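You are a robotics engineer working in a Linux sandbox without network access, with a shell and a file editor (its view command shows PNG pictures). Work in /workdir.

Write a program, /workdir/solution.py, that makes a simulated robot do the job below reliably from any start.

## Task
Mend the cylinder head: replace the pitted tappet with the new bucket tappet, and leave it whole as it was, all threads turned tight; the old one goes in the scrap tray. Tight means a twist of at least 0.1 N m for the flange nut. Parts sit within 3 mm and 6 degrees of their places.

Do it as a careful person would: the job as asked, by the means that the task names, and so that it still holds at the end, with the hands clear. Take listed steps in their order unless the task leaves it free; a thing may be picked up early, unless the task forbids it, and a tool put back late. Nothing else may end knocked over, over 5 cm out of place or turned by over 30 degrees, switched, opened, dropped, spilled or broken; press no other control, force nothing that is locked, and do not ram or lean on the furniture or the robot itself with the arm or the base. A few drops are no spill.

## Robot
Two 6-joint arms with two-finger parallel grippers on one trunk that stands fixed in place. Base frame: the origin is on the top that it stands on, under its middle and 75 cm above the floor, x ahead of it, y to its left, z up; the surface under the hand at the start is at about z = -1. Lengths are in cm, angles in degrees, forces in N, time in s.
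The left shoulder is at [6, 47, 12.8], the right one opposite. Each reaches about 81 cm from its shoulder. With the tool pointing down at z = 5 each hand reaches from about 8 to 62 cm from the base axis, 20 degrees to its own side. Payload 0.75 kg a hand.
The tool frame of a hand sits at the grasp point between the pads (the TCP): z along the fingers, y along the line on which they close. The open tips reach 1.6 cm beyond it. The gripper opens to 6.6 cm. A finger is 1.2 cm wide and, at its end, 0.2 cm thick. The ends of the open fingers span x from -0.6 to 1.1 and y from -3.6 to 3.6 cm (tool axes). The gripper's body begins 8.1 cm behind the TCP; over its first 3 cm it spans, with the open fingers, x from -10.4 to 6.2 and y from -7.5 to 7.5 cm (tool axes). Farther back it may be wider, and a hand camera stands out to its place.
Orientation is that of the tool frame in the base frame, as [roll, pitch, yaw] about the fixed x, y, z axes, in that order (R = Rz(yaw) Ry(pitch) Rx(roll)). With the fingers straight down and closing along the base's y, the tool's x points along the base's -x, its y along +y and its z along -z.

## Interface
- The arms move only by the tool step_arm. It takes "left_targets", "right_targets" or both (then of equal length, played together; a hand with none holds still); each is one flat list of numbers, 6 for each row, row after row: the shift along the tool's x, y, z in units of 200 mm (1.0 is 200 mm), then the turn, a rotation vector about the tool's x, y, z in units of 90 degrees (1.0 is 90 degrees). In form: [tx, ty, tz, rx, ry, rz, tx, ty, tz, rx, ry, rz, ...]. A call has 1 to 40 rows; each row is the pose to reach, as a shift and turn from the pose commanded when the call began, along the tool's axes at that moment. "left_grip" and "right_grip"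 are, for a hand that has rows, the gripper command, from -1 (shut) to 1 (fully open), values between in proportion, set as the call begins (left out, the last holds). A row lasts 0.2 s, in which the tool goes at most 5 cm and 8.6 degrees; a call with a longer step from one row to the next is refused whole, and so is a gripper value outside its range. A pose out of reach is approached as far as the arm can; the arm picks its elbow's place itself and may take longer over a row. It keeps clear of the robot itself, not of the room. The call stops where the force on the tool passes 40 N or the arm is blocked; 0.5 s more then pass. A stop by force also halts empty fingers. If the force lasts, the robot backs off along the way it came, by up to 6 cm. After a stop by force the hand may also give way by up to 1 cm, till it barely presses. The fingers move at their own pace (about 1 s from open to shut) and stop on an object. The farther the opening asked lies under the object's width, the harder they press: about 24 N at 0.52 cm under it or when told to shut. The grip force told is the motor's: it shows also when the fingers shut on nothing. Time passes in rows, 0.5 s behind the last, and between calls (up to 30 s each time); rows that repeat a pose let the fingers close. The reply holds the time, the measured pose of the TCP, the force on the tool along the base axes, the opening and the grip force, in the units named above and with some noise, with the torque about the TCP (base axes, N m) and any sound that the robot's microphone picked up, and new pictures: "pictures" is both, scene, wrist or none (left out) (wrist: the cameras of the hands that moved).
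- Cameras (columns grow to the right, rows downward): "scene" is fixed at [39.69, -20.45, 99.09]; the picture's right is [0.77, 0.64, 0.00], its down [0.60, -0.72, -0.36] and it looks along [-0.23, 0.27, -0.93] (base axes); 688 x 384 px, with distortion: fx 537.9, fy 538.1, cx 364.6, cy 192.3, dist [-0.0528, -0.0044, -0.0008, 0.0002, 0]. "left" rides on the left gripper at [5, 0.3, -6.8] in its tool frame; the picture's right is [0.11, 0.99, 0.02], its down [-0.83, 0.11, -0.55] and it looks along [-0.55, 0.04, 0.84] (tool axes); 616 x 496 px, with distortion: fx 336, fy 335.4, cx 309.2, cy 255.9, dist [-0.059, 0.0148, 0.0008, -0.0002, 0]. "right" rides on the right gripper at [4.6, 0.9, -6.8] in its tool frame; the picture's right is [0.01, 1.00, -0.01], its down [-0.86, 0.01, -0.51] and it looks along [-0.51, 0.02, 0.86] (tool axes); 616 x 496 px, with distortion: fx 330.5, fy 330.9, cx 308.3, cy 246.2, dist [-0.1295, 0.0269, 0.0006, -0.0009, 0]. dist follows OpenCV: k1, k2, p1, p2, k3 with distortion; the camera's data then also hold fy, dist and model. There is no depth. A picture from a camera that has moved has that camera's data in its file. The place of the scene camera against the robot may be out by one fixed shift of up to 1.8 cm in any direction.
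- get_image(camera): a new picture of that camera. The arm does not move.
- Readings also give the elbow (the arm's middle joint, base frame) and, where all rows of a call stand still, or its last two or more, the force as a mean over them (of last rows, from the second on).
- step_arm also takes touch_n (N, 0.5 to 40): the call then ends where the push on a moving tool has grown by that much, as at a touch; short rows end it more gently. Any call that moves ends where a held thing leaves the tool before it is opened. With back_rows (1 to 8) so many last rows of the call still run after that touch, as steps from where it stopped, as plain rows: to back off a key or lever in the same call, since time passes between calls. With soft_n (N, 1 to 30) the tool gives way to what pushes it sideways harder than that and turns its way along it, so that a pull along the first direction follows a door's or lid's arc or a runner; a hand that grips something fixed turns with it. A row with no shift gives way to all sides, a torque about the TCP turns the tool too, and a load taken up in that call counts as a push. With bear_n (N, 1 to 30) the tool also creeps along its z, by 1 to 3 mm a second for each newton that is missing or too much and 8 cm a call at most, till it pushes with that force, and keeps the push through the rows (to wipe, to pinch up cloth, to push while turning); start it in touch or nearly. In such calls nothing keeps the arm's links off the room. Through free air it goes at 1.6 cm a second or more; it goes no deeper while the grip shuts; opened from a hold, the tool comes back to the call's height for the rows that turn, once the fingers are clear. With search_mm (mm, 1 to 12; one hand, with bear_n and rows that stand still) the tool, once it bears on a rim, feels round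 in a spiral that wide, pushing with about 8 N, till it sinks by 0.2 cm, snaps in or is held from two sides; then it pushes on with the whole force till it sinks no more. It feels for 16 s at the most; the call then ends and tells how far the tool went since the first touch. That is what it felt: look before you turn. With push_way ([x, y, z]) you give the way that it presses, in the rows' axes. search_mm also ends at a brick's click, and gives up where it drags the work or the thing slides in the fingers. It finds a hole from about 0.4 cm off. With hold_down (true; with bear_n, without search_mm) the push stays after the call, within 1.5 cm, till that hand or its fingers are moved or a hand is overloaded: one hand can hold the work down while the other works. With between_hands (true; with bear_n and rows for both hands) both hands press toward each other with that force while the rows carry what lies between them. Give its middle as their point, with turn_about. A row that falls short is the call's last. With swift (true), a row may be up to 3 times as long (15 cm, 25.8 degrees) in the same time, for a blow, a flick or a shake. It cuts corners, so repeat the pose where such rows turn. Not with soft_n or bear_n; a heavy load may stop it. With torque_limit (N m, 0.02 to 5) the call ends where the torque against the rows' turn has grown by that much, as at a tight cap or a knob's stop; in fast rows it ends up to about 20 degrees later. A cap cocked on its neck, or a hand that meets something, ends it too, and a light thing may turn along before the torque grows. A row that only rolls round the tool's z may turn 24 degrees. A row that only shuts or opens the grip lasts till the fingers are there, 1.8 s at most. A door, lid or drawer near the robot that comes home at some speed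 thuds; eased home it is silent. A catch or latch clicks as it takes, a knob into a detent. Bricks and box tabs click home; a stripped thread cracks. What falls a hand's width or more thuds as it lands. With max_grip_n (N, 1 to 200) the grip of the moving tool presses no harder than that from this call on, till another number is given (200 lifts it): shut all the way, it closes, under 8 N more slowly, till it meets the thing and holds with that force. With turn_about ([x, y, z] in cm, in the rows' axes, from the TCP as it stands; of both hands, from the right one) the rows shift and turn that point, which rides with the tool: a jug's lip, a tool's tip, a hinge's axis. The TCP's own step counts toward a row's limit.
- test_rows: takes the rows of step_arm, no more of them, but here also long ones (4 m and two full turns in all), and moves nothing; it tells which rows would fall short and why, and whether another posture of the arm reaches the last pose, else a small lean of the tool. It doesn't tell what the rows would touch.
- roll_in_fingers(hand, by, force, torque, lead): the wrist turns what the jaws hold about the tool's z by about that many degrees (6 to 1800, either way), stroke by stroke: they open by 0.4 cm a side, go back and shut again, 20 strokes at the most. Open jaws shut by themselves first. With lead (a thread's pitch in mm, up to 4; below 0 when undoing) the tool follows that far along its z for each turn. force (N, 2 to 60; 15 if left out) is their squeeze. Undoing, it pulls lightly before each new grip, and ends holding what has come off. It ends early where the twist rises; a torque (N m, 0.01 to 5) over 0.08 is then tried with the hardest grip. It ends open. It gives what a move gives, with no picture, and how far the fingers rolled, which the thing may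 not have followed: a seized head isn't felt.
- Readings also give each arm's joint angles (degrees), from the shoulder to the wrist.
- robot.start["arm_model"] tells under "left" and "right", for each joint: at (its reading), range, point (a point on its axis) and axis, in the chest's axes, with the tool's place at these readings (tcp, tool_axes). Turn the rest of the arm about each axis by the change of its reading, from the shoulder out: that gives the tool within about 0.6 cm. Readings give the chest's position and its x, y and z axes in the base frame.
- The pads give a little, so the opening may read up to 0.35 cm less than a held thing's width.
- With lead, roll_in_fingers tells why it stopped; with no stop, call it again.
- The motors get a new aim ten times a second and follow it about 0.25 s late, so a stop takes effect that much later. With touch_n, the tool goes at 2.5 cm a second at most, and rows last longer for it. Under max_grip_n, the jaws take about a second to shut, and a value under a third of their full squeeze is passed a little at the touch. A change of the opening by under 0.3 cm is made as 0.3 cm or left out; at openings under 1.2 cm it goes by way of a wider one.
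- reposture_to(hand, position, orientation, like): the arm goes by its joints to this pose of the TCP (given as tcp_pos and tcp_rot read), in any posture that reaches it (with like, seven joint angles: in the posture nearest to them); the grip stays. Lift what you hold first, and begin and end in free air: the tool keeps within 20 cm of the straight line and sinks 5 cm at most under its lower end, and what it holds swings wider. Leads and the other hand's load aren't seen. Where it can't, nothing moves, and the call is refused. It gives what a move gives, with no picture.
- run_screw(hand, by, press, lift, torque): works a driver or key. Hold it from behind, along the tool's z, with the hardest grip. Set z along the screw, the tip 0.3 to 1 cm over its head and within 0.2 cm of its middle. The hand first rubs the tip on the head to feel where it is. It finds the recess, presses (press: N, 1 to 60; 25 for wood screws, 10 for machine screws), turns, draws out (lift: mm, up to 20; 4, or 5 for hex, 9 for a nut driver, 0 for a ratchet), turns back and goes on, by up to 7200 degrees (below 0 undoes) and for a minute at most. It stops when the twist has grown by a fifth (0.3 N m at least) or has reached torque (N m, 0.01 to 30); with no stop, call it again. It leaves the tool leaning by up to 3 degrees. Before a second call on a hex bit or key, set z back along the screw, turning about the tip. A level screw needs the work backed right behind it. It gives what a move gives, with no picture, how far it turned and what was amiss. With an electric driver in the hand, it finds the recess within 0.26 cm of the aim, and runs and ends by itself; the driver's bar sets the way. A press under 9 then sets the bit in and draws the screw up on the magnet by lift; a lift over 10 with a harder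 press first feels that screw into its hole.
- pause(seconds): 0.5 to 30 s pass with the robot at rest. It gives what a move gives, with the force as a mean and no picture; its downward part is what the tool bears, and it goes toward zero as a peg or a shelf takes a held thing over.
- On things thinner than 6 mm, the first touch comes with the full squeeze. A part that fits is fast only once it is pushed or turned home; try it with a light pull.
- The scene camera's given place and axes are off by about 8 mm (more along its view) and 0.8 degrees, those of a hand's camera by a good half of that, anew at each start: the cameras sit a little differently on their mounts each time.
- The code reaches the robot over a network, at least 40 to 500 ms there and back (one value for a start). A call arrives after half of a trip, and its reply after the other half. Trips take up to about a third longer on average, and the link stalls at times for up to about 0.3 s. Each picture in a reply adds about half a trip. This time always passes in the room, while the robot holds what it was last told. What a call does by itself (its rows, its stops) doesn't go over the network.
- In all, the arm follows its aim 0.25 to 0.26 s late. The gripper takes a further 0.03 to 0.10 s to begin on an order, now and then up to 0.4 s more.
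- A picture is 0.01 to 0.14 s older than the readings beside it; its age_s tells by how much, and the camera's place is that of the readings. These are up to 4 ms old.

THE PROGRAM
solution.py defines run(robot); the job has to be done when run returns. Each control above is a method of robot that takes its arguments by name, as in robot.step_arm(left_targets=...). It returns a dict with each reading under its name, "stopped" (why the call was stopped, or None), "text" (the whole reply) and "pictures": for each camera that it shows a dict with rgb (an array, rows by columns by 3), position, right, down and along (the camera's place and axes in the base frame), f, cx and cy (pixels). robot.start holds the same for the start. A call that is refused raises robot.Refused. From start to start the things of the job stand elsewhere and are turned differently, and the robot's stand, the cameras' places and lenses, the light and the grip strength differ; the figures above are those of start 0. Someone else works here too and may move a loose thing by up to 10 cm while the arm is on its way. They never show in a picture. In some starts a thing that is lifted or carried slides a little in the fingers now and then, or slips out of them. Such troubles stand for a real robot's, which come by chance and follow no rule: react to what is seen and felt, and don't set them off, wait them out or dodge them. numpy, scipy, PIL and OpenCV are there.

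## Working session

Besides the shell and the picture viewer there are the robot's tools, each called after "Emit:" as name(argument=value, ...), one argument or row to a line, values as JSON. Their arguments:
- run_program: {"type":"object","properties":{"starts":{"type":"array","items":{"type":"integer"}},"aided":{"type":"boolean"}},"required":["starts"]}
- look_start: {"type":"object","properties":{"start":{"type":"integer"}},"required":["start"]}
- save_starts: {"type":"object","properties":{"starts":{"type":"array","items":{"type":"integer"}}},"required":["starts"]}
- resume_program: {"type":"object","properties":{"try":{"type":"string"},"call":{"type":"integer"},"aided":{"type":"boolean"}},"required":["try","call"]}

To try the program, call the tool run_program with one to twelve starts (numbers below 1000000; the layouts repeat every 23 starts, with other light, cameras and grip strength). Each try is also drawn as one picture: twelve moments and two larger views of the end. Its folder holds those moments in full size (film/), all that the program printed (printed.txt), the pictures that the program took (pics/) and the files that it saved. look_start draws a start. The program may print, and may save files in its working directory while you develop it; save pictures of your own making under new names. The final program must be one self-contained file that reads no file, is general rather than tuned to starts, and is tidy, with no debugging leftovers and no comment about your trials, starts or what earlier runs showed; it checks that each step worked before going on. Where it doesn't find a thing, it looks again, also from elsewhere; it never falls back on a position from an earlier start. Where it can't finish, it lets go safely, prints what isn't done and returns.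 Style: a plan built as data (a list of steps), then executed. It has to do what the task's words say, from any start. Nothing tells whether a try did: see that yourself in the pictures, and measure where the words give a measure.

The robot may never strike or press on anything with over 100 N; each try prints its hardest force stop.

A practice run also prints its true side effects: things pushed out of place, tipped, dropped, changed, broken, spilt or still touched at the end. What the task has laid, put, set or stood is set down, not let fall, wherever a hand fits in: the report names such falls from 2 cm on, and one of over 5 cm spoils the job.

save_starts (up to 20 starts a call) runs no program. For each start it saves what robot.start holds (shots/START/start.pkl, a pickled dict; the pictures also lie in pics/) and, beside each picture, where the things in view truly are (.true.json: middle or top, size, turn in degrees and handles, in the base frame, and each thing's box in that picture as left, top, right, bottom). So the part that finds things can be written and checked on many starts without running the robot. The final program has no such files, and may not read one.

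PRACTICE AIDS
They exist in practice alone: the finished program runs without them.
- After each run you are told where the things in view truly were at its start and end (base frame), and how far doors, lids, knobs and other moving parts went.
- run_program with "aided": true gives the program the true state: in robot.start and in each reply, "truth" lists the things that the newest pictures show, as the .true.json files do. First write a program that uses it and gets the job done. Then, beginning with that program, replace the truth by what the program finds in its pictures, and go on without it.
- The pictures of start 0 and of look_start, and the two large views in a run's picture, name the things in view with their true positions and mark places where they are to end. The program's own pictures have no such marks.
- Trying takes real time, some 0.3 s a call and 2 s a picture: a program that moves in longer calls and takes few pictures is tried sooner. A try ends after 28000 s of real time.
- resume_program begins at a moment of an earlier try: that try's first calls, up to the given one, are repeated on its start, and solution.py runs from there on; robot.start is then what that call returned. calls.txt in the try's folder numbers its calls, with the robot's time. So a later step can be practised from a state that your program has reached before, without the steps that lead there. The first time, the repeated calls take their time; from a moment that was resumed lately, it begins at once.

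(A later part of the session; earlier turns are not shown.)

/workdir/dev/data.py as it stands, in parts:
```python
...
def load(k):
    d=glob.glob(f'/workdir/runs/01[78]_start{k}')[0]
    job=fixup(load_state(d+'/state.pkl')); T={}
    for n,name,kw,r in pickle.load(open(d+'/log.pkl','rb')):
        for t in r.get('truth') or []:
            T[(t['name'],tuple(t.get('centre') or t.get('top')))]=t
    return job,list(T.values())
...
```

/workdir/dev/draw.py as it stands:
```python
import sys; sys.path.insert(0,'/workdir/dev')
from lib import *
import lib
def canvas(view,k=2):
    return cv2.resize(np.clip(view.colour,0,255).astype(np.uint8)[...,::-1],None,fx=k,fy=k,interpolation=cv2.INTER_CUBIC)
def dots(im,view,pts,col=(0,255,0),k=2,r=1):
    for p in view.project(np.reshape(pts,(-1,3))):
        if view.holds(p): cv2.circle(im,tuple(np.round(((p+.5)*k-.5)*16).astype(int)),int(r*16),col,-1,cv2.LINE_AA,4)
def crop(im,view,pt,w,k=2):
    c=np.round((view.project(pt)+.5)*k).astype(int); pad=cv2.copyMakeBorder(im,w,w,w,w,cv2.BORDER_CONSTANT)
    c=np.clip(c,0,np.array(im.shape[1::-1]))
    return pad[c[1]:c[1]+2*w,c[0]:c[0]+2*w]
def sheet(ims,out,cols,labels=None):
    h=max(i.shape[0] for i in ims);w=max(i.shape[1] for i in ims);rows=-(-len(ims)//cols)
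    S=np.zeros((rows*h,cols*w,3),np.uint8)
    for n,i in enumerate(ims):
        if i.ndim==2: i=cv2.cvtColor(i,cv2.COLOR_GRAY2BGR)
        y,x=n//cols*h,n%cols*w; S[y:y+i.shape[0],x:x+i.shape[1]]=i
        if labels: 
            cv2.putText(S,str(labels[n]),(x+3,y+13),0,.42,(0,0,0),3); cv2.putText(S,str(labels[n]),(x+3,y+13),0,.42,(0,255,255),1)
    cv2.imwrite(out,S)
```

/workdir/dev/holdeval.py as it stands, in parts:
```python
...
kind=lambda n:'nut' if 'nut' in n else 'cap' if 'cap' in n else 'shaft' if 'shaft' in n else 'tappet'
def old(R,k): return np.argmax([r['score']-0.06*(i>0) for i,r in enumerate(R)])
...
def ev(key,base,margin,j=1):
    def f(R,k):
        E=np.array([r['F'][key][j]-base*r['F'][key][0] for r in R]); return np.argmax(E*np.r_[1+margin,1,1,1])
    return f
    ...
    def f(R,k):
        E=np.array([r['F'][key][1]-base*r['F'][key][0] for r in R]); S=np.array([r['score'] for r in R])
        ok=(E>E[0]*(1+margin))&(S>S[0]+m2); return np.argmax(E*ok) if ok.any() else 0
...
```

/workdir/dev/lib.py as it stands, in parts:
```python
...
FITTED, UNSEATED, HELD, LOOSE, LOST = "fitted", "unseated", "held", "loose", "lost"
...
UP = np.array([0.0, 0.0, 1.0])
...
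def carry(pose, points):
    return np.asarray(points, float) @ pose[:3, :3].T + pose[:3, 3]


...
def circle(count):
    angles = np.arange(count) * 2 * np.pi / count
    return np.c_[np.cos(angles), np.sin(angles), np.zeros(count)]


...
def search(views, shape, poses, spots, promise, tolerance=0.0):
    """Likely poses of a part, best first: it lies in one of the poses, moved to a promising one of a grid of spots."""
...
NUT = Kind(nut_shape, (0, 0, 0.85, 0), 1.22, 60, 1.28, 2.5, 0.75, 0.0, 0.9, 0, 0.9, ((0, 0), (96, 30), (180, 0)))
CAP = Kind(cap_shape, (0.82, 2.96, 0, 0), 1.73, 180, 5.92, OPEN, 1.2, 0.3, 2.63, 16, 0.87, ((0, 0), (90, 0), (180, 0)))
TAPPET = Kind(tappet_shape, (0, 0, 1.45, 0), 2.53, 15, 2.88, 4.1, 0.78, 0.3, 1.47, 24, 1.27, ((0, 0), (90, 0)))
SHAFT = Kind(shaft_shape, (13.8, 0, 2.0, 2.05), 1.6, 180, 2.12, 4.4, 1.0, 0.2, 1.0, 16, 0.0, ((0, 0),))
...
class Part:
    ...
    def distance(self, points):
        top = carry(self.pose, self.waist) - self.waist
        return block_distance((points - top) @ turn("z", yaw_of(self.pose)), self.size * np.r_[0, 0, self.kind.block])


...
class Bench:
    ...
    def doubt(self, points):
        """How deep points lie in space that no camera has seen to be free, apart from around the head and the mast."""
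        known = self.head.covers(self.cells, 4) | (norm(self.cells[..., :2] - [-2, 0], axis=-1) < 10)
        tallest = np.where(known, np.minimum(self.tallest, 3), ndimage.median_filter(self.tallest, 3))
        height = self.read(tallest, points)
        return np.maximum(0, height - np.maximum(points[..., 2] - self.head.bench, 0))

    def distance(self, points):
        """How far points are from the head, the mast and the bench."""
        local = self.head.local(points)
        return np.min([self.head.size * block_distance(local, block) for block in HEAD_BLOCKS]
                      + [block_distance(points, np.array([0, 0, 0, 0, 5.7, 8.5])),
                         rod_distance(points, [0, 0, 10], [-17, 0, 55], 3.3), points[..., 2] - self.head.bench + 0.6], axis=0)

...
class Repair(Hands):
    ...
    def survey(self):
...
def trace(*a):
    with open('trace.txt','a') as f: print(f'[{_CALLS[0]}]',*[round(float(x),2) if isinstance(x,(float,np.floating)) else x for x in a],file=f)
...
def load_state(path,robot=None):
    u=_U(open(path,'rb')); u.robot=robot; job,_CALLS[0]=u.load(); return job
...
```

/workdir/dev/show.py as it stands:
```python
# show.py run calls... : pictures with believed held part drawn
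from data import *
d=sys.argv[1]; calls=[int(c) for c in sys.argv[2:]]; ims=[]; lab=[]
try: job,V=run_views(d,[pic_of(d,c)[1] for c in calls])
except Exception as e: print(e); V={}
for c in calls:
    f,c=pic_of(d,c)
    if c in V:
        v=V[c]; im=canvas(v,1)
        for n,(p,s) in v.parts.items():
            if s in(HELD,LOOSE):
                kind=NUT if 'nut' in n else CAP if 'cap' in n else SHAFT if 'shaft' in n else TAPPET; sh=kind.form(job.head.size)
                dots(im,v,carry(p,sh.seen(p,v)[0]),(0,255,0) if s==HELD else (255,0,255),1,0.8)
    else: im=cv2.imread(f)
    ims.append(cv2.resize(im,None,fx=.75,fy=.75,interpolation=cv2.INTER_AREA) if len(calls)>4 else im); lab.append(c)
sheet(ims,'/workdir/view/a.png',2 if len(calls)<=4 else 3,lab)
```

```bash
cd /workdir/dev; cat > he2.py <<'EOF'
from holdeval import *
np.set_printoptions(precision=2,suppress=True)
key=(0,2); f=ev(key,0.05,0.12)
for d,c,name,prior,R in rows:
    i=f(R,0); j=old(R,0)
    if abs(R[i]['dt'])>3.5 or (i and kind(name)!='cap') :
        E=[r['F'][key][1]-.05*r['F'][key][0] for r in R]
        print(d[1:3]+'/'+d[9:],c,kind(name),'BAD' if abs(R[i]['dt'])>3.5 else 'ok ',i,j,'|',' ; '.join(f"E{e/E[0]:.2f} s{r['score']:.2f} dt{r['dt']:.0f} z{r['shift'][2]:.1f}" for e,r in zip(E,R)))
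EOF
python3 he2.py | sort -k3,3 -k4,4 | grep -v "shaft ok"
```

```text
24/18 203 cap BAD 0 0 | E1.00 s0.53 dt-4 z0.1 ; E0.95 s0.53 dt7 z0.2 ; E1.00 s0.53 dt-4 z0.1 ; E0.47 s0.55 dt-23 z0.7
24/18 216 cap BAD 0 0 | E1.00 s0.66 dt-4 z0.0 ; E0.61 s0.28 dt-14 z-0.3 ; E1.00 s0.66 dt-4 z0.0 ; E0.90 s0.62 dt10 z0.1
24/18 288 cap BAD 0 0 | E1.00 s0.52 dt-4 z-0.0 ; E0.60 s0.39 dt-13 z-0.3 ; E0.91 s0.53 dt-1 z0.0 ; E0.82 s0.46 dt6 z0.1
24/18 301 cap BAD 0 0 | E1.00 s0.62 dt-4 z0.0 ; E0.60 s0.27 dt-15 z-0.3 ; E1.00 s0.62 dt-4 z0.0 ; E1.07 s0.61 dt11 z0.1
24/21 197 cap BAD 0 0 | E1.00 s0.63 dt-4 z-0.1 ; E1.01 s0.63 dt-4 z-0.1 ; E1.01 s0.64 dt-4 z-0.1 ; E0.91 s0.56 dt9 z0.1
24/21 213 cap BAD 3 2 | E1.00 s0.67 dt0 z0.0 ; E1.06 s0.79 dt-6 z-0.2 ; E1.04 s0.79 dt-6 z-0.1 ; E1.23 s0.53 dt14 z0.2
24/21 215 cap BAD 0 0 | E1.00 s0.77 dt-7 z-0.0 ; E1.08 s0.71 dt-9 z-0.1 ; E0.99 s0.77 dt-7 z-0.0 ; E1.02 s0.74 dt5 z0.2
24/21 360 cap BAD 3 1 | E1.00 s0.69 dt0 z-0.0 ; E1.08 s0.81 dt-6 z-0.2 ; E1.09 s0.81 dt-5 z-0.2 ; E1.14 s0.67 dt8 z0.1
24/21 362 cap BAD 3 0 | E1.00 s0.69 dt-5 z-0.1 ; E1.14 s0.56 dt-9 z-0.2 ; E0.99 s0.69 dt-5 z-0.1 ; E1.39 s0.66 dt8 z0.1
24/3 309 cap BAD 0 0 | E1.00 s0.81 dt-7 z-0.0 ; E0.95 s0.43 dt-18 z-0.5 ; E1.05 s0.81 dt-7 z-0.1 ; E1.02 s0.72 dt5 z0.2
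25/32 467 cap BAD 0 0 | E1.00 s0.79 dt-7 z-0.0 ; E0.83 s0.67 dt2 z0.0 ; E1.00 s0.79 dt-7 z-0.0 ; E1.08 s0.66 dt3 z-0.1
22/22 385 nut BAD 0 0 | E1.00 s0.50 dt-5 z0.0 ; E1.05 s0.53 dt-1 z0.0 ; E1.07 s0.55 dt-2 z0.1 ; E0.94 s0.49 dt3 z0.3
22/22 387 nut BAD 0 0 | E1.00 s0.51 dt-5 z-0.0 ; E1.00 s0.52 dt1 z-0.0 ; E1.01 s0.53 dt-1 z-0.0 ; E0.96 s0.47 dt8 z0.1
22/22 398 nut BAD 0 0 | E1.00 s0.54 dt-4 z0.0 ; E0.95 s0.54 dt0 z-0.0 ; E0.98 s0.53 dt-3 z0.0 ; E0.88 s0.49 dt9 z0.1
22/22 399 nut BAD 0 0 | E1.00 s0.54 dt-5 z0.0 ; E1.05 s0.54 dt0 z-0.0 ; E1.03 s0.55 dt-1 z0.0 ; E0.94 s0.47 dt9 z0.1
24/14 181 nut BAD 3 0 | E1.00 s0.59 dt-4 z0.1 ; E1.08 s0.47 dt-16 z-0.2 ; E0.93 s0.63 dt-4 z0.2 ; E1.14 s0.49 dt7 z0.4
24/21 279 nut BAD 0 0 | E1.00 s0.64 dt-4 z0.0 ; E0.99 s0.43 dt-17 z-0.2 ; E0.98 s0.66 dt-4 z0.0 ; E1.00 s0.38 dt9 z0.3
24/8 170 nut BAD 3 0 | E1.00 s0.47 dt-1 z0.0 ; E1.38 s0.50 dt-10 z-0.4 ; E1.66 s0.51 dt-0 z-0.4 ; E1.75 s0.50 dt6 z0.1
24/8 217 nut BAD 3 0 | E1.00 s0.69 dt-5 z0.1 ; E1.01 s0.45 dt-18 z-0.5 ; E0.97 s0.70 dt-5 z0.1 ; E1.13 s0.55 dt4 z0.1
24/8 219 nut BAD 3 0 | E1.00 s0.69 dt-4 z0.0 ; E1.08 s0.46 dt-20 z-0.4 ; E0.97 s0.69 dt-5 z0.2 ; E1.13 s0.54 dt5 z0.2
24/21 242 nut ok  2 2 | E1.00 s0.50 dt-3 z-0.1 ; E1.13 s0.45 dt-13 z-0.3 ; E1.13 s0.57 dt-3 z-0.4 ; E1.06 s0.42 dt11 z0.3
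24/8 168 nut ok  2 0 | E1.00 s0.52 dt-2 z-0.0 ; E1.26 s0.45 dt-10 z-0.4 ; E1.46 s0.50 dt-1 z-0.3 ; E1.34 s0.45 dt10 z0.2
25/28 139 nut ok  2 2 | E1.00 s0.39 dt1 z0.0 ; E1.55 s0.48 dt12 z0.1 ; E2.51 s0.56 dt1 z-0.2 ; E1.99 s0.49 dt15 z0.0
25/28 78 nut ok  2 2 | E1.00 s0.34 dt1 z-0.0 ; E1.94 s0.49 dt4 z-0.3 ; E2.46 s0.57 dt1 z-0.2 ; E1.79 s0.42 dt18 z-0.1
25/32 93 nut ok  2 2 | E1.00 s0.41 dt2 z0.0 ; E1.11 s0.45 dt16 z-0.0 ; E1.80 s0.52 dt2 z-0.3 ; E1.46 s0.46 dt16 z0.0
25/27 373 shaft BAD 0 0 | E1.00 s0.52 dt-8 z-0.0 ; E0.42 s0.29 dt-0 z0.2 ; E1.00 s0.52 dt-8 z-0.0 ; E0.34 s0.31 dt2 z-0.4
25/27 377 shaft BAD 0 0 | E1.00 s0.55 dt-5 z-0.0 ; E0.49 s0.32 dt2 z0.1 ; E1.00 s0.55 dt-5 z-0.0 ; E0.42 s0.32 dt4 z-0.2
25/28 331 shaft BAD 0 0 | E1.00 s0.63 dt-6 z-0.2 ; E0.28 s0.30 dt3 z0.2 ; E1.00 s0.63 dt-6 z-0.2 ; E0.17 s0.25 dt4 z-0.5
25/32 380 shaft BAD 0 0 | E1.00 s0.60 dt-4 z0.0 ; E0.38 s0.29 dt4 z0.2 ; E1.00 s0.60 dt-4 z0.0 ; E0.26 s0.26 dt4 z0.4
22/16 373 tappet BAD 0 0 | E1.00 s0.64 dt4 z0.1 ; E1.03 s0.64 dt9 z0.1 ; E1.01 s0.68 dt8 z0.1 ; E0.61 s0.40 dt13 z-0.1
22/16 377 tappet BAD 0 0 | E1.00 s0.74 dt-7 z0.0 ; E0.90 s0.72 dt5 z0.1 ; E0.98 s0.75 dt-6 z0.0 ; E1.06 s0.70 dt3 z-0.1
22/18 316 tappet BAD 1 0 | E1.00 s0.75 dt0 z-0.1 ; E1.18 s0.71 dt23 z-0.1 ; E0.99 s0.77 dt0 z-0.1 ; E0.60 s0.60 dt13 z0.1
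22/19 385 tappet BAD 1 1 | E1.00 s0.54 dt3 z0.2 ; E1.52 s0.71 dt8 z0.5 ; E1.41 s0.66 dt3 z0.4 ; E0.71 s0.53 dt16 z0.4
22/19 386 tappet BAD 3 1 | E1.00 s0.48 dt4 z0.1 ; E1.00 s0.58 dt11 z0.3 ; E1.01 s0.55 dt9 z0.3 ; E1.32 s0.53 dt4 z-0.2
22/19 394 tappet BAD 0 0 | E1.00 s0.70 dt4 z0.0 ; E0.94 s0.64 dt13 z0.2 ; E1.01 s0.67 dt5 z0.1 ; E0.66 s0.60 dt13 z0.1
22/20 271 tappet BAD 1 0 | E1.00 s0.69 dt0 z-0.1 ; E1.19 s0.64 dt21 z-0.2 ; E1.00 s0.65 dt4 z-0.1 ; E0.64 s0.62 dt15 z0.1
24/0 366 tappet BAD 0 0 | E1.00 s0.76 dt-134 z0.1 ; E0.53 s0.56 dt-128 z0.4 ; E1.00 s0.75 dt-134 z0.1 ; E0.62 s0.61 dt-153 z0.5
24/0 426 tappet BAD 0 0 | E1.00 s0.69 dt-180 z-0.0 ; E0.78 s0.55 dt-163 z0.4 ; E1.00 s0.69 dt-180 z-0.0 ; E0.48 s0.49 dt-168 z0.1
24/18 329 tappet BAD 0 0 | E1.00 s0.75 dt-180 z-0.0 ; E0.60 s0.55 dt-164 z0.4 ; E1.00 s0.75 dt-179 z-0.0 ; E0.42 s0.49 dt-170 z0.2
24/3 368 tappet BAD 0 0 | E1.00 s0.68 dt-178 z0.1 ; E0.86 s0.73 dt-171 z0.3 ; E1.02 s0.69 dt-179 z0.2 ; E0.78 s0.55 dt-171 z-0.0
25/24 355 tappet BAD 1 0 | E1.00 s0.70 dt1 z-0.1 ; E1.25 s0.74 dt25 z-0.3 ; E1.01 s0.71 dt0 z-0.1 ; E0.70 s0.62 dt14 z0.1
25/27 349 tappet BAD 2 2 | E1.00 s0.32 dt1 z0.1 ; E2.32 s0.65 dt8 z0.3 ; E2.55 s0.68 dt5 z0.3 ; E1.24 s0.52 dt12 z0.4
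25/32 351 tappet BAD 0 0 | E1.00 s0.79 dt-6 z-0.0 ; E0.98 s0.77 dt-2 z0.0 ; E1.00 s0.79 dt-6 z-0.0 ; E0.78 s0.48 dt7 z-0.4
25/32 352 tappet BAD 0 0 | E1.00 s0.74 dt-6 z0.0 ; E1.00 s0.68 dt5 z0.1 ; E0.99 s0.74 dt-6 z0.1 ; E1.01 s0.57 dt6 z-0.2
22/19 356 tappet ok  1 1 | E1.00 s0.67 dt3 z0.0 ; E1.27 s0.78 dt2 z-0.0 ; E1.26 s0.77 dt1 z-0.0 ; E0.61 s0.58 dt14 z0.1
22/19 387 tappet ok  3 3 | E1.00 s0.52 dt-16 z0.0 ; E0.95 s0.58 dt-5 z0.2 ; E1.02 s0.53 dt-10 z-0.1 ; E1.81 s0.76 dt0 z-0.3
25/27 320 tappet ok  2 2 | E1.00 s0.22 dt-6 z-0.0 ; E4.65 s0.62 dt5 z-0.6 ; E4.71 s0.63 dt-1 z-0.7 ; E1.24 s0.34 dt7 z-0.4
25/27 323 tappet ok  1 1 | E1.00 s0.71 dt1 z0.1 ; E1.13 s0.82 dt3 z0.1 ; E1.00 s0.70 dt1 z0.2 ; E0.79 s0.57 dt9 z-0.1
25/27 335 tappet ok  2 0 | E1.00 s0.66 dt3 z0.2 ; E1.11 s0.70 dt19 z0.1 ; E1.23 s0.61 dt1 z0.0 ; E0.79 s0.45 dt16 z-0.1
```

```bash
cd /workdir/dev; cat > he3.py <<'EOF'
from holdeval import *
rows=[r for r in rows if abs(r[4][0]['dt'])<60]
def mk(key,base,m,per,ws):
    def f(R,k):
        E=np.array([max(1,r['F'][key][1]-base*r['F'][key][0]) for r in R]); S=np.array([r['score'] for r in R]); T=np.array([abs(r['rot'][1]) for r in R])
        return np.argmax(np.log(E)+ws*S-per*T-np.r_[0,m,m,m])
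    return f
for key in((1,1),(0,2),(0,3)):
  for base,m,per,ws in((0,.06,.012,0),(0,.06,.012,1),(0,.06,.006,0),(0,.1,.008,0),(0,.03,.015,0),(0.1,.06,.01,0),(0.1,.06,.01,.5)):
    f=mk(key,base,m,per,ws); bad=collections.Counter(); sw=collections.Counter(); vb=collections.Counter()
    for d,c,name,prior,R in rows:
        i=f(R,0); bad[kind(name)]+=abs(R[i]['dt'])>3.5; vb[kind(name)]+=abs(R[i]['dt'])>3.5 and abs(prior[1])<2.5; sw[kind(name)]+=i>0
    print(key,base,m,per,ws,{k:(int(bad[k]),int(vb[k]),int(sw[k])) for k in('nut','cap','tappet','shaft')})
print('real slides')
for d,c,name,prior,R in rows:
    if abs(prior[1])>5 and d[:3]!='024' and d!='025_start32':
        E=[r['F'][0,2][1] for r in R]; print(d[1:3]+'/'+d[9:],c,kind(name),' ; '.join(f"E{e/E[0]:.2f} s{r['score']:.2f} dt{r['dt']:.0f} r{r['rot'][1]:.0f}" for e,r in zip(E,R)))
EOF
python3 he3.py
```

```text
(1, 1) 0 0.06 0.012 0 {'nut': (9, 1, 8), 'cap': (38, 10, 24), 'tappet': (8, 4, 8), 'shaft': (4, 0, 17)}
(1, 1) 0 0.06 0.012 1 {'nut': (9, 1, 11), 'cap': (36, 10, 29), 'tappet': (10, 6, 10), 'shaft': (4, 0, 18)}
(1, 1) 0 0.06 0.006 0 {'nut': (10, 2, 11), 'cap': (22, 11, 41), 'tappet': (11, 7, 10), 'shaft': (4, 0, 17)}
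(1, 1) 0 0.1 0.008 0 {'nut': (10, 2, 6), 'cap': (35, 9, 23), 'tappet': (9, 5, 7), 'shaft': (4, 0, 15)}
(1, 1) 0 0.03 0.015 0 {'nut': (9, 1, 26), 'cap': (40, 11, 28), 'tappet': (8, 4, 11), 'shaft': (4, 0, 19)}
(1, 1) 0.1 0.06 0.01 0 {'nut': (9, 1, 10), 'cap': (32, 10, 30), 'tappet': (10, 6, 9), 'shaft': (4, 0, 17)}
(1, 1) 0.1 0.06 0.01 0.5 {'nut': (9, 1, 10), 'cap': (30, 10, 34), 'tappet': (10, 6, 10), 'shaft': (4, 0, 18)}
(0, 2) 0 0.06 0.012 0 {'nut': (8, 0, 7), 'cap': (10, 3, 35), 'tappet': (9, 5, 10), 'shaft': (4, 0, 18)}
(0, 2) 0 0.06 0.012 1 {'nut': (7, 0, 16), 'cap': (15, 8, 42), 'tappet': (10, 6, 11), 'shaft': (4, 0, 18)}
(0, 2) 0 0.06 0.006 0 {'nut': (9, 1, 12), 'cap': (13, 6, 40), 'tappet': (10, 6, 11), 'shaft': (4, 0, 18)}
(0, 2) 0 0.1 0.008 0 {'nut': (9, 1, 6), 'cap': (10, 3, 33), 'tappet': (8, 4, 7), 'shaft': (4, 0, 16)}
(0, 2) 0 0.03 0.015 0 {'nut': (8, 0, 29), 'cap': (10, 3, 40), 'tappet': (8, 4, 11), 'shaft': (4, 0, 18)}
(0, 2) 0.1 0.06 0.01 0 {'nut': (8, 0, 14), 'cap': (9, 2, 35), 'tappet': (9, 5, 10), 'shaft': (4, 0, 18)}
(0, 2) 0.1 0.06 0.01 0.5 {'nut': (7, 0, 21), 'cap': (11, 4, 39), 'tappet': (10, 6, 11), 'shaft': (4, 0, 18)}
(0, 3) 0 0.06 0.012 0 {'nut': (8, 0, 8), 'cap': (11, 4, 33), 'tappet': (7, 3, 7), 'shaft': (4, 0, 17)}
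(0, 3) 0 0.06 0.012 1 {'nut': (8, 0, 7), 'cap': (16, 8, 38), 'tappet': (10, 6, 10), 'shaft': (4, 0, 18)}
(0, 3) 0 0.06 0.006 0 {'nut': (9, 1, 8), 'cap': (12, 5, 35), 'tappet': (8, 4, 8), 'shaft': (4, 0, 17)}
(0, 3) 0 0.1 0.008 0 {'nut': (9, 1, 8), 'cap': (10, 3, 32), 'tappet': (7, 3, 7), 'shaft': (4, 0, 14)}
(0, 3) 0 0.03 0.015 0 {'nut': (8, 0, 19), 'cap': (11, 4, 37), 'tappet': (7, 3, 10), 'shaft': (4, 0, 18)}
(0, 3) 0.1 0.06 0.01 0 {'nut': (8, 0, 9), 'cap': (11, 4, 35), 'tappet': (8, 4, 10), 'shaft': (4, 0, 17)}
(0, 3) 0.1 0.06 0.01 0.5 {'nut': (8, 0, 8), 'cap': (13, 6, 38), 'tappet': (10, 6, 11), 'shaft': (4, 0, 18)}
real slides
22/13 358 shaft E1.00 s0.23 dt-16 r-0 ; E3.35 s0.69 dt-1 r-18 ; E1.64 s0.36 dt-11 r-9 ; E0.77 s0.22 dt-5 r11
22/16 377 tappet E1.00 s0.74 dt-7 r-0 ; E0.91 s0.72 dt5 r-12 ; E0.98 s0.75 dt-6 r-1 ; E1.07 s0.70 dt3 r10
22/19 387 tappet E1.00 s0.52 dt-16 r3 ; E0.94 s0.58 dt-5 r-14 ; E1.03 s0.53 dt-10 r9 ; E1.70 s0.76 dt0 r19
22/22 385 nut E1.00 s0.50 dt-5 r-3 ; E1.03 s0.53 dt-1 r-7 ; E1.05 s0.55 dt-2 r-6 ; E0.95 s0.49 dt3 r11
22/22 387 nut E1.00 s0.51 dt-5 r-1 ; E1.00 s0.52 dt1 r-6 ; E1.00 s0.53 dt-1 r-5 ; E0.97 s0.47 dt8 r14
25/26 326 shaft E1.00 s0.23 dt-14 r0 ; E0.89 s0.22 dt-6 r-10 ; E1.44 s0.36 dt-4 r11 ; E2.73 s0.62 dt0 r15
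25/27 320 tappet E1.00 s0.22 dt-6 r-2 ; E3.28 s0.62 dt5 r-13 ; E3.30 s0.63 dt-1 r-8 ; E1.19 s0.34 dt7 r17
25/27 371 shaft E1.00 s0.21 dt-16 r-1 ; E3.67 s0.53 dt-2 r-18 ; E1.77 s0.30 dt-12 r-8 ; E1.19 s0.20 dt-3 r13
25/27 373 shaft E1.00 s0.52 dt-8 r0 ; E0.49 s0.29 dt-0 r-9 ; E1.00 s0.52 dt-8 r0 ; E0.44 s0.31 dt2 r11
25/27 377 shaft E1.00 s0.55 dt-5 r0 ; E0.56 s0.32 dt2 r-8 ; E1.00 s0.55 dt-5 r0 ; E0.51 s0.32 dt4 r10
25/28 331 shaft E1.00 s0.63 dt-6 r1 ; E0.37 s0.30 dt3 r-9 ; E1.00 s0.63 dt-6 r1 ; E0.30 s0.25 dt4 r12
25/33 270 shaft E1.00 s0.29 dt-11 r-0 ; E1.06 s0.27 dt-2 r-9 ; E2.84 s0.67 dt-0 r11 ; E2.75 s0.66 dt-1 r11
```

```bash
cd /workdir/dev; python3 show.py 025_start27 281 285 286 287
```

```text
(no output)
```

View /workdir/view/a.png

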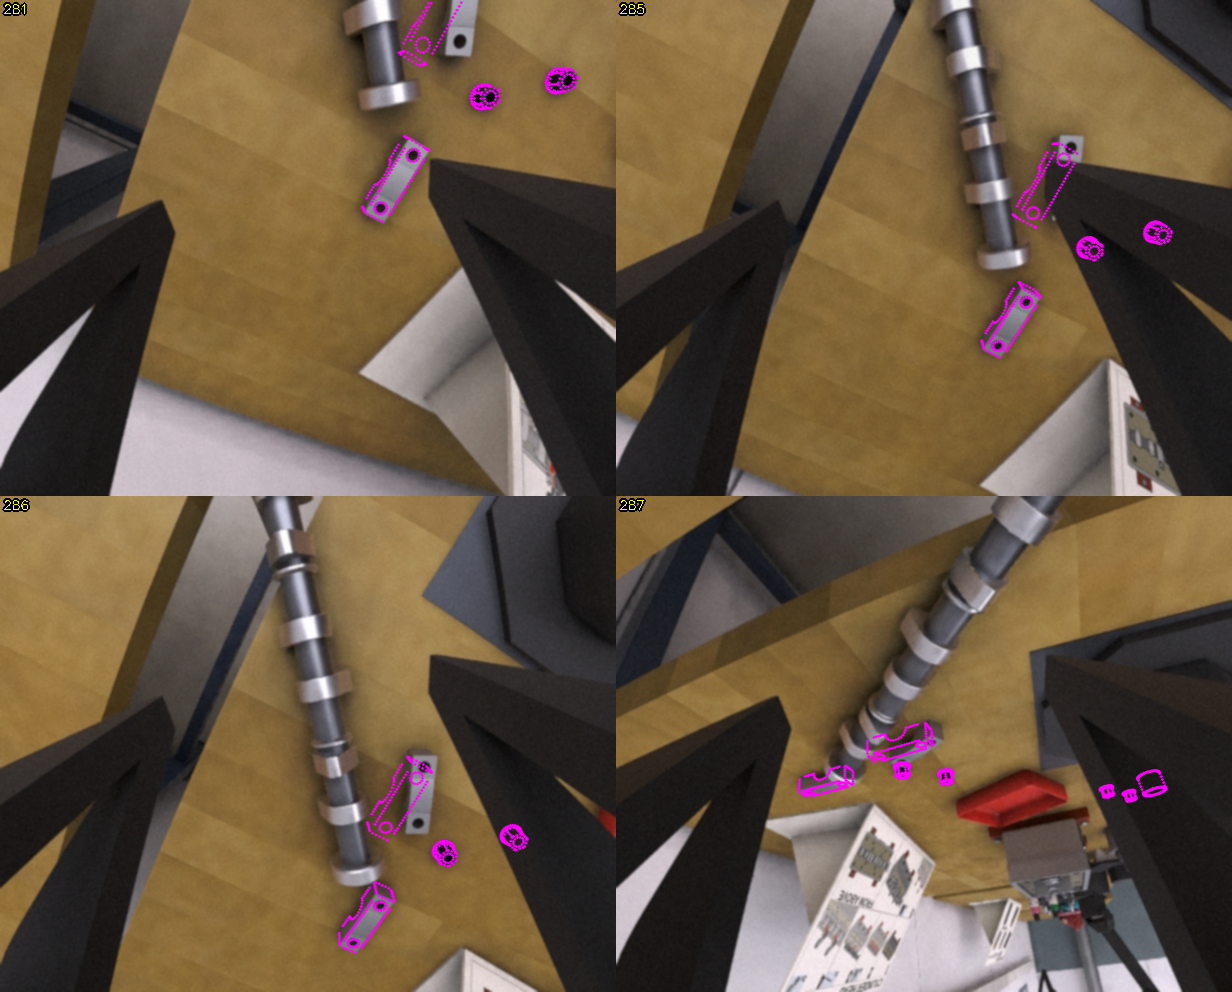

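```bash
cd /workdir/dev; cat > tops.py <<'EOF'
import sys,glob,re
for r in sys.argv[1:]:
  for d in sorted(glob.glob(f'/workdir/runs/{r}_start*'),key=lambda s:int(s.split('start')[1])):
    L=[l for l in open(d+'/trace.txt') if ' look ' not in l]; out=[]
    for a,b in zip(L,L[1:]):
        m=re.search(r'route (\w).*? \[\s*(\S+)\s+(\S+).*cost (\S+) top (\S+) (\d+)',b)
        if m and (' hold ' in a or 'free_place' in a or 'tray_pose' in a):
            k='S' if 'shaft' in a else 'c' if ' cap' in a else 'n' if 'nut' in a else 't'
            out.append(f'{k}{m[1] if k=="S" else ""}{float(m[5]):.0f}'+(f'({float(m[2]):.0f},{float(m[3]):.0f})' if k=='S' and 'free' in a else ''))
    print(d.split('start')[1],' '.join(out[:19]))
EOF
python3 tops.py 022 025
```

```text
1 n19 n18 n21 n18 c21 c19 Sr29(46,-45) t19 t22 t19 Sr28 c21 c18 n19 n18 n18 n18
12 n19 n18 n18 n19 c19 c19 Sr19(24,-37) t18 t21 t19 Sr19 c18 c18 n18 n18 n18 n18
13 n16 n18 n17 n18 c18 c18 Sr18(24,-43) t19 t17 t18 Sr17 c17 c17 n17 n17 n17 n17
14 n19 n21 n21 n21 c23 c22 Sr29(40,-51) t21 t18 t21 Sr31 c23 c21 n18 n21 n18 n21
15 n18 n18 n18 n18 c18 c18 Sr20(26,-59) t17 t17 t18 t19 t19 Sr20 c18 c18 n17 n17 n17 n17
16 n17 n22 n22 n18 c24 c30 c7 Sr30(38,-65) t18 t19 t19 Sr29 c24 c30 n18 n22 n22 n18
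17 n17 n17 n19 n19 c19 c19 Sr21(22,-61) t18 t17 t19
18 n19 n19 n18 n19 c19 c19 Sr23(-6,-27) t19 t19 t19 Sr23 c18 c18 n18 n18 n18 n19
19 n19 n17 n17 n17 c17 c17 Sr19(40,-53) t18 t19 t18 t19 Sr18 c17 c17 n17 n17 n17 n17
20 n18 n17 n18 n18 c18 c18 Sr18(40,-51) t19 t17 t18 Sr19 c17 c17 n17 n17 n17 n17
21 n18 n18 n18 n18 c18 c20 Sr18(38,-27) t18 t18 t18 Sr18 c16 c20 n16 n16 n16 n16
22 n20 n18 n16 n20 c18 c22 Sr30(42,-45) t18 t16 t18 Sr30 c19 c23 n21 n18
23 n17 n16 n17 n18 c18 c20 Sr20(24,-55) t19 t17 t18 Sr20 c18 c17 n17 n17 n17 n17
24 n19 n21 n18 n18 c21 c19 Sr29(46,-45) t16 t28 t19 Sr28 c21 c18 n18 n18 n18 n18
25 n17 n17 n18 n19 c18 c19 Sr19(36,-37) t19 t17 t18 Sr20 c17 c17 n17 n17 n17 n17
26 n17 n20 n18 n20 c22 c20 Sr30(38,-49) t17 t17 t19 Sr30 c22 c20 n18 n20 n17 n18
27 n19 n19 n21 n18 c19 c21 Sr30(42,-55) t21 t19 t20 t19 t20 t20 Sr29 c18 c18 n18 n18 n18
28 n19 n19 n19 n19 c19 c19 Sr19(40,-39) t18 t18 t19 Sr18 c18 c18 n18 n18 n18 n18
29 n18 n16 n18 n16 c16 c17 Sr16(36,-37) Sr18(36,-37) t15 t28 t18 Sr17 c17 c16 n16 n18 n16 n16
30 n19 n19 n17 n19 c19 c19 Sr17(26,-39) t17 t18 t18 Sr19 c17 c17 n17 n17 n17 n17
31 n19 n19 n19 n19 c19 c19 Sr21(26,-47) t18 t18 t20 Sr21 c18 c18 n18 n18 n18 n18
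32 n17 n17 n19 n17 c19 c19 Sr19(42,-39) t20 t18 t20 Sr18 c18 c19 c18 c19 c18 c19 c18 c19
33 n19 n21 n19 n21 c19 c21 Sr29(40,-57) t18 t17 t19 Sr30 c18 c18 n18 n18 n18 n18
34 n19 n19 n17 n17 c19 c17 Sr19(2,-27) t19 t18 t18 Sr19 c17 c17 n17 n17 n17 n17
```

```bash
cd /workdir/dev; cat > maps.py <<'EOF'
from data import *
ims=[];lab=[]
for d in sys.argv[1:]:
    job=load_state(f'/workdir/runs/{d}/survey.pkl'); b=job.bench
    V=pickle.load(open(f'/workdir/runs/{d}/views.pkl','rb')); parts=next((v[-1] for v in V if v[-1]['camshaft'][1]==LOOSE),V[-1][-1])
    h=b.doubt(b.cells); im=np.dstack([255-h*7]*3).astype(np.uint8); im[b.bare]=(140,210,240); im[b.distance(b.cells+UP)<0]=(120,120,200)
    S=4; im=cv2.resize(im,None,fx=S,fy=S,interpolation=cv2.INTER_NEAREST)
    for n,(p,s) in parts.items():
        kind=NUT if 'nut' in n else CAP if 'cap' in n else SHAFT if 'shaft' in n else TAPPET
        for q in carry(p,kind.form(1).points): cv2.circle(im,(int((q[1]+65.5)*S),int((q[0]+30.5)*S)),1,(200,0,0),-1)
    ims.append(np.ascontiguousarray(im[::-1,::-1])); lab.append(d)
sheet(ims,'/workdir/view/a.png',3,lab)
EOF
python3 maps.py 025_start{23,24,26,27,33,32} 022_start{14,16,17}
```

```text
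(no output)
```

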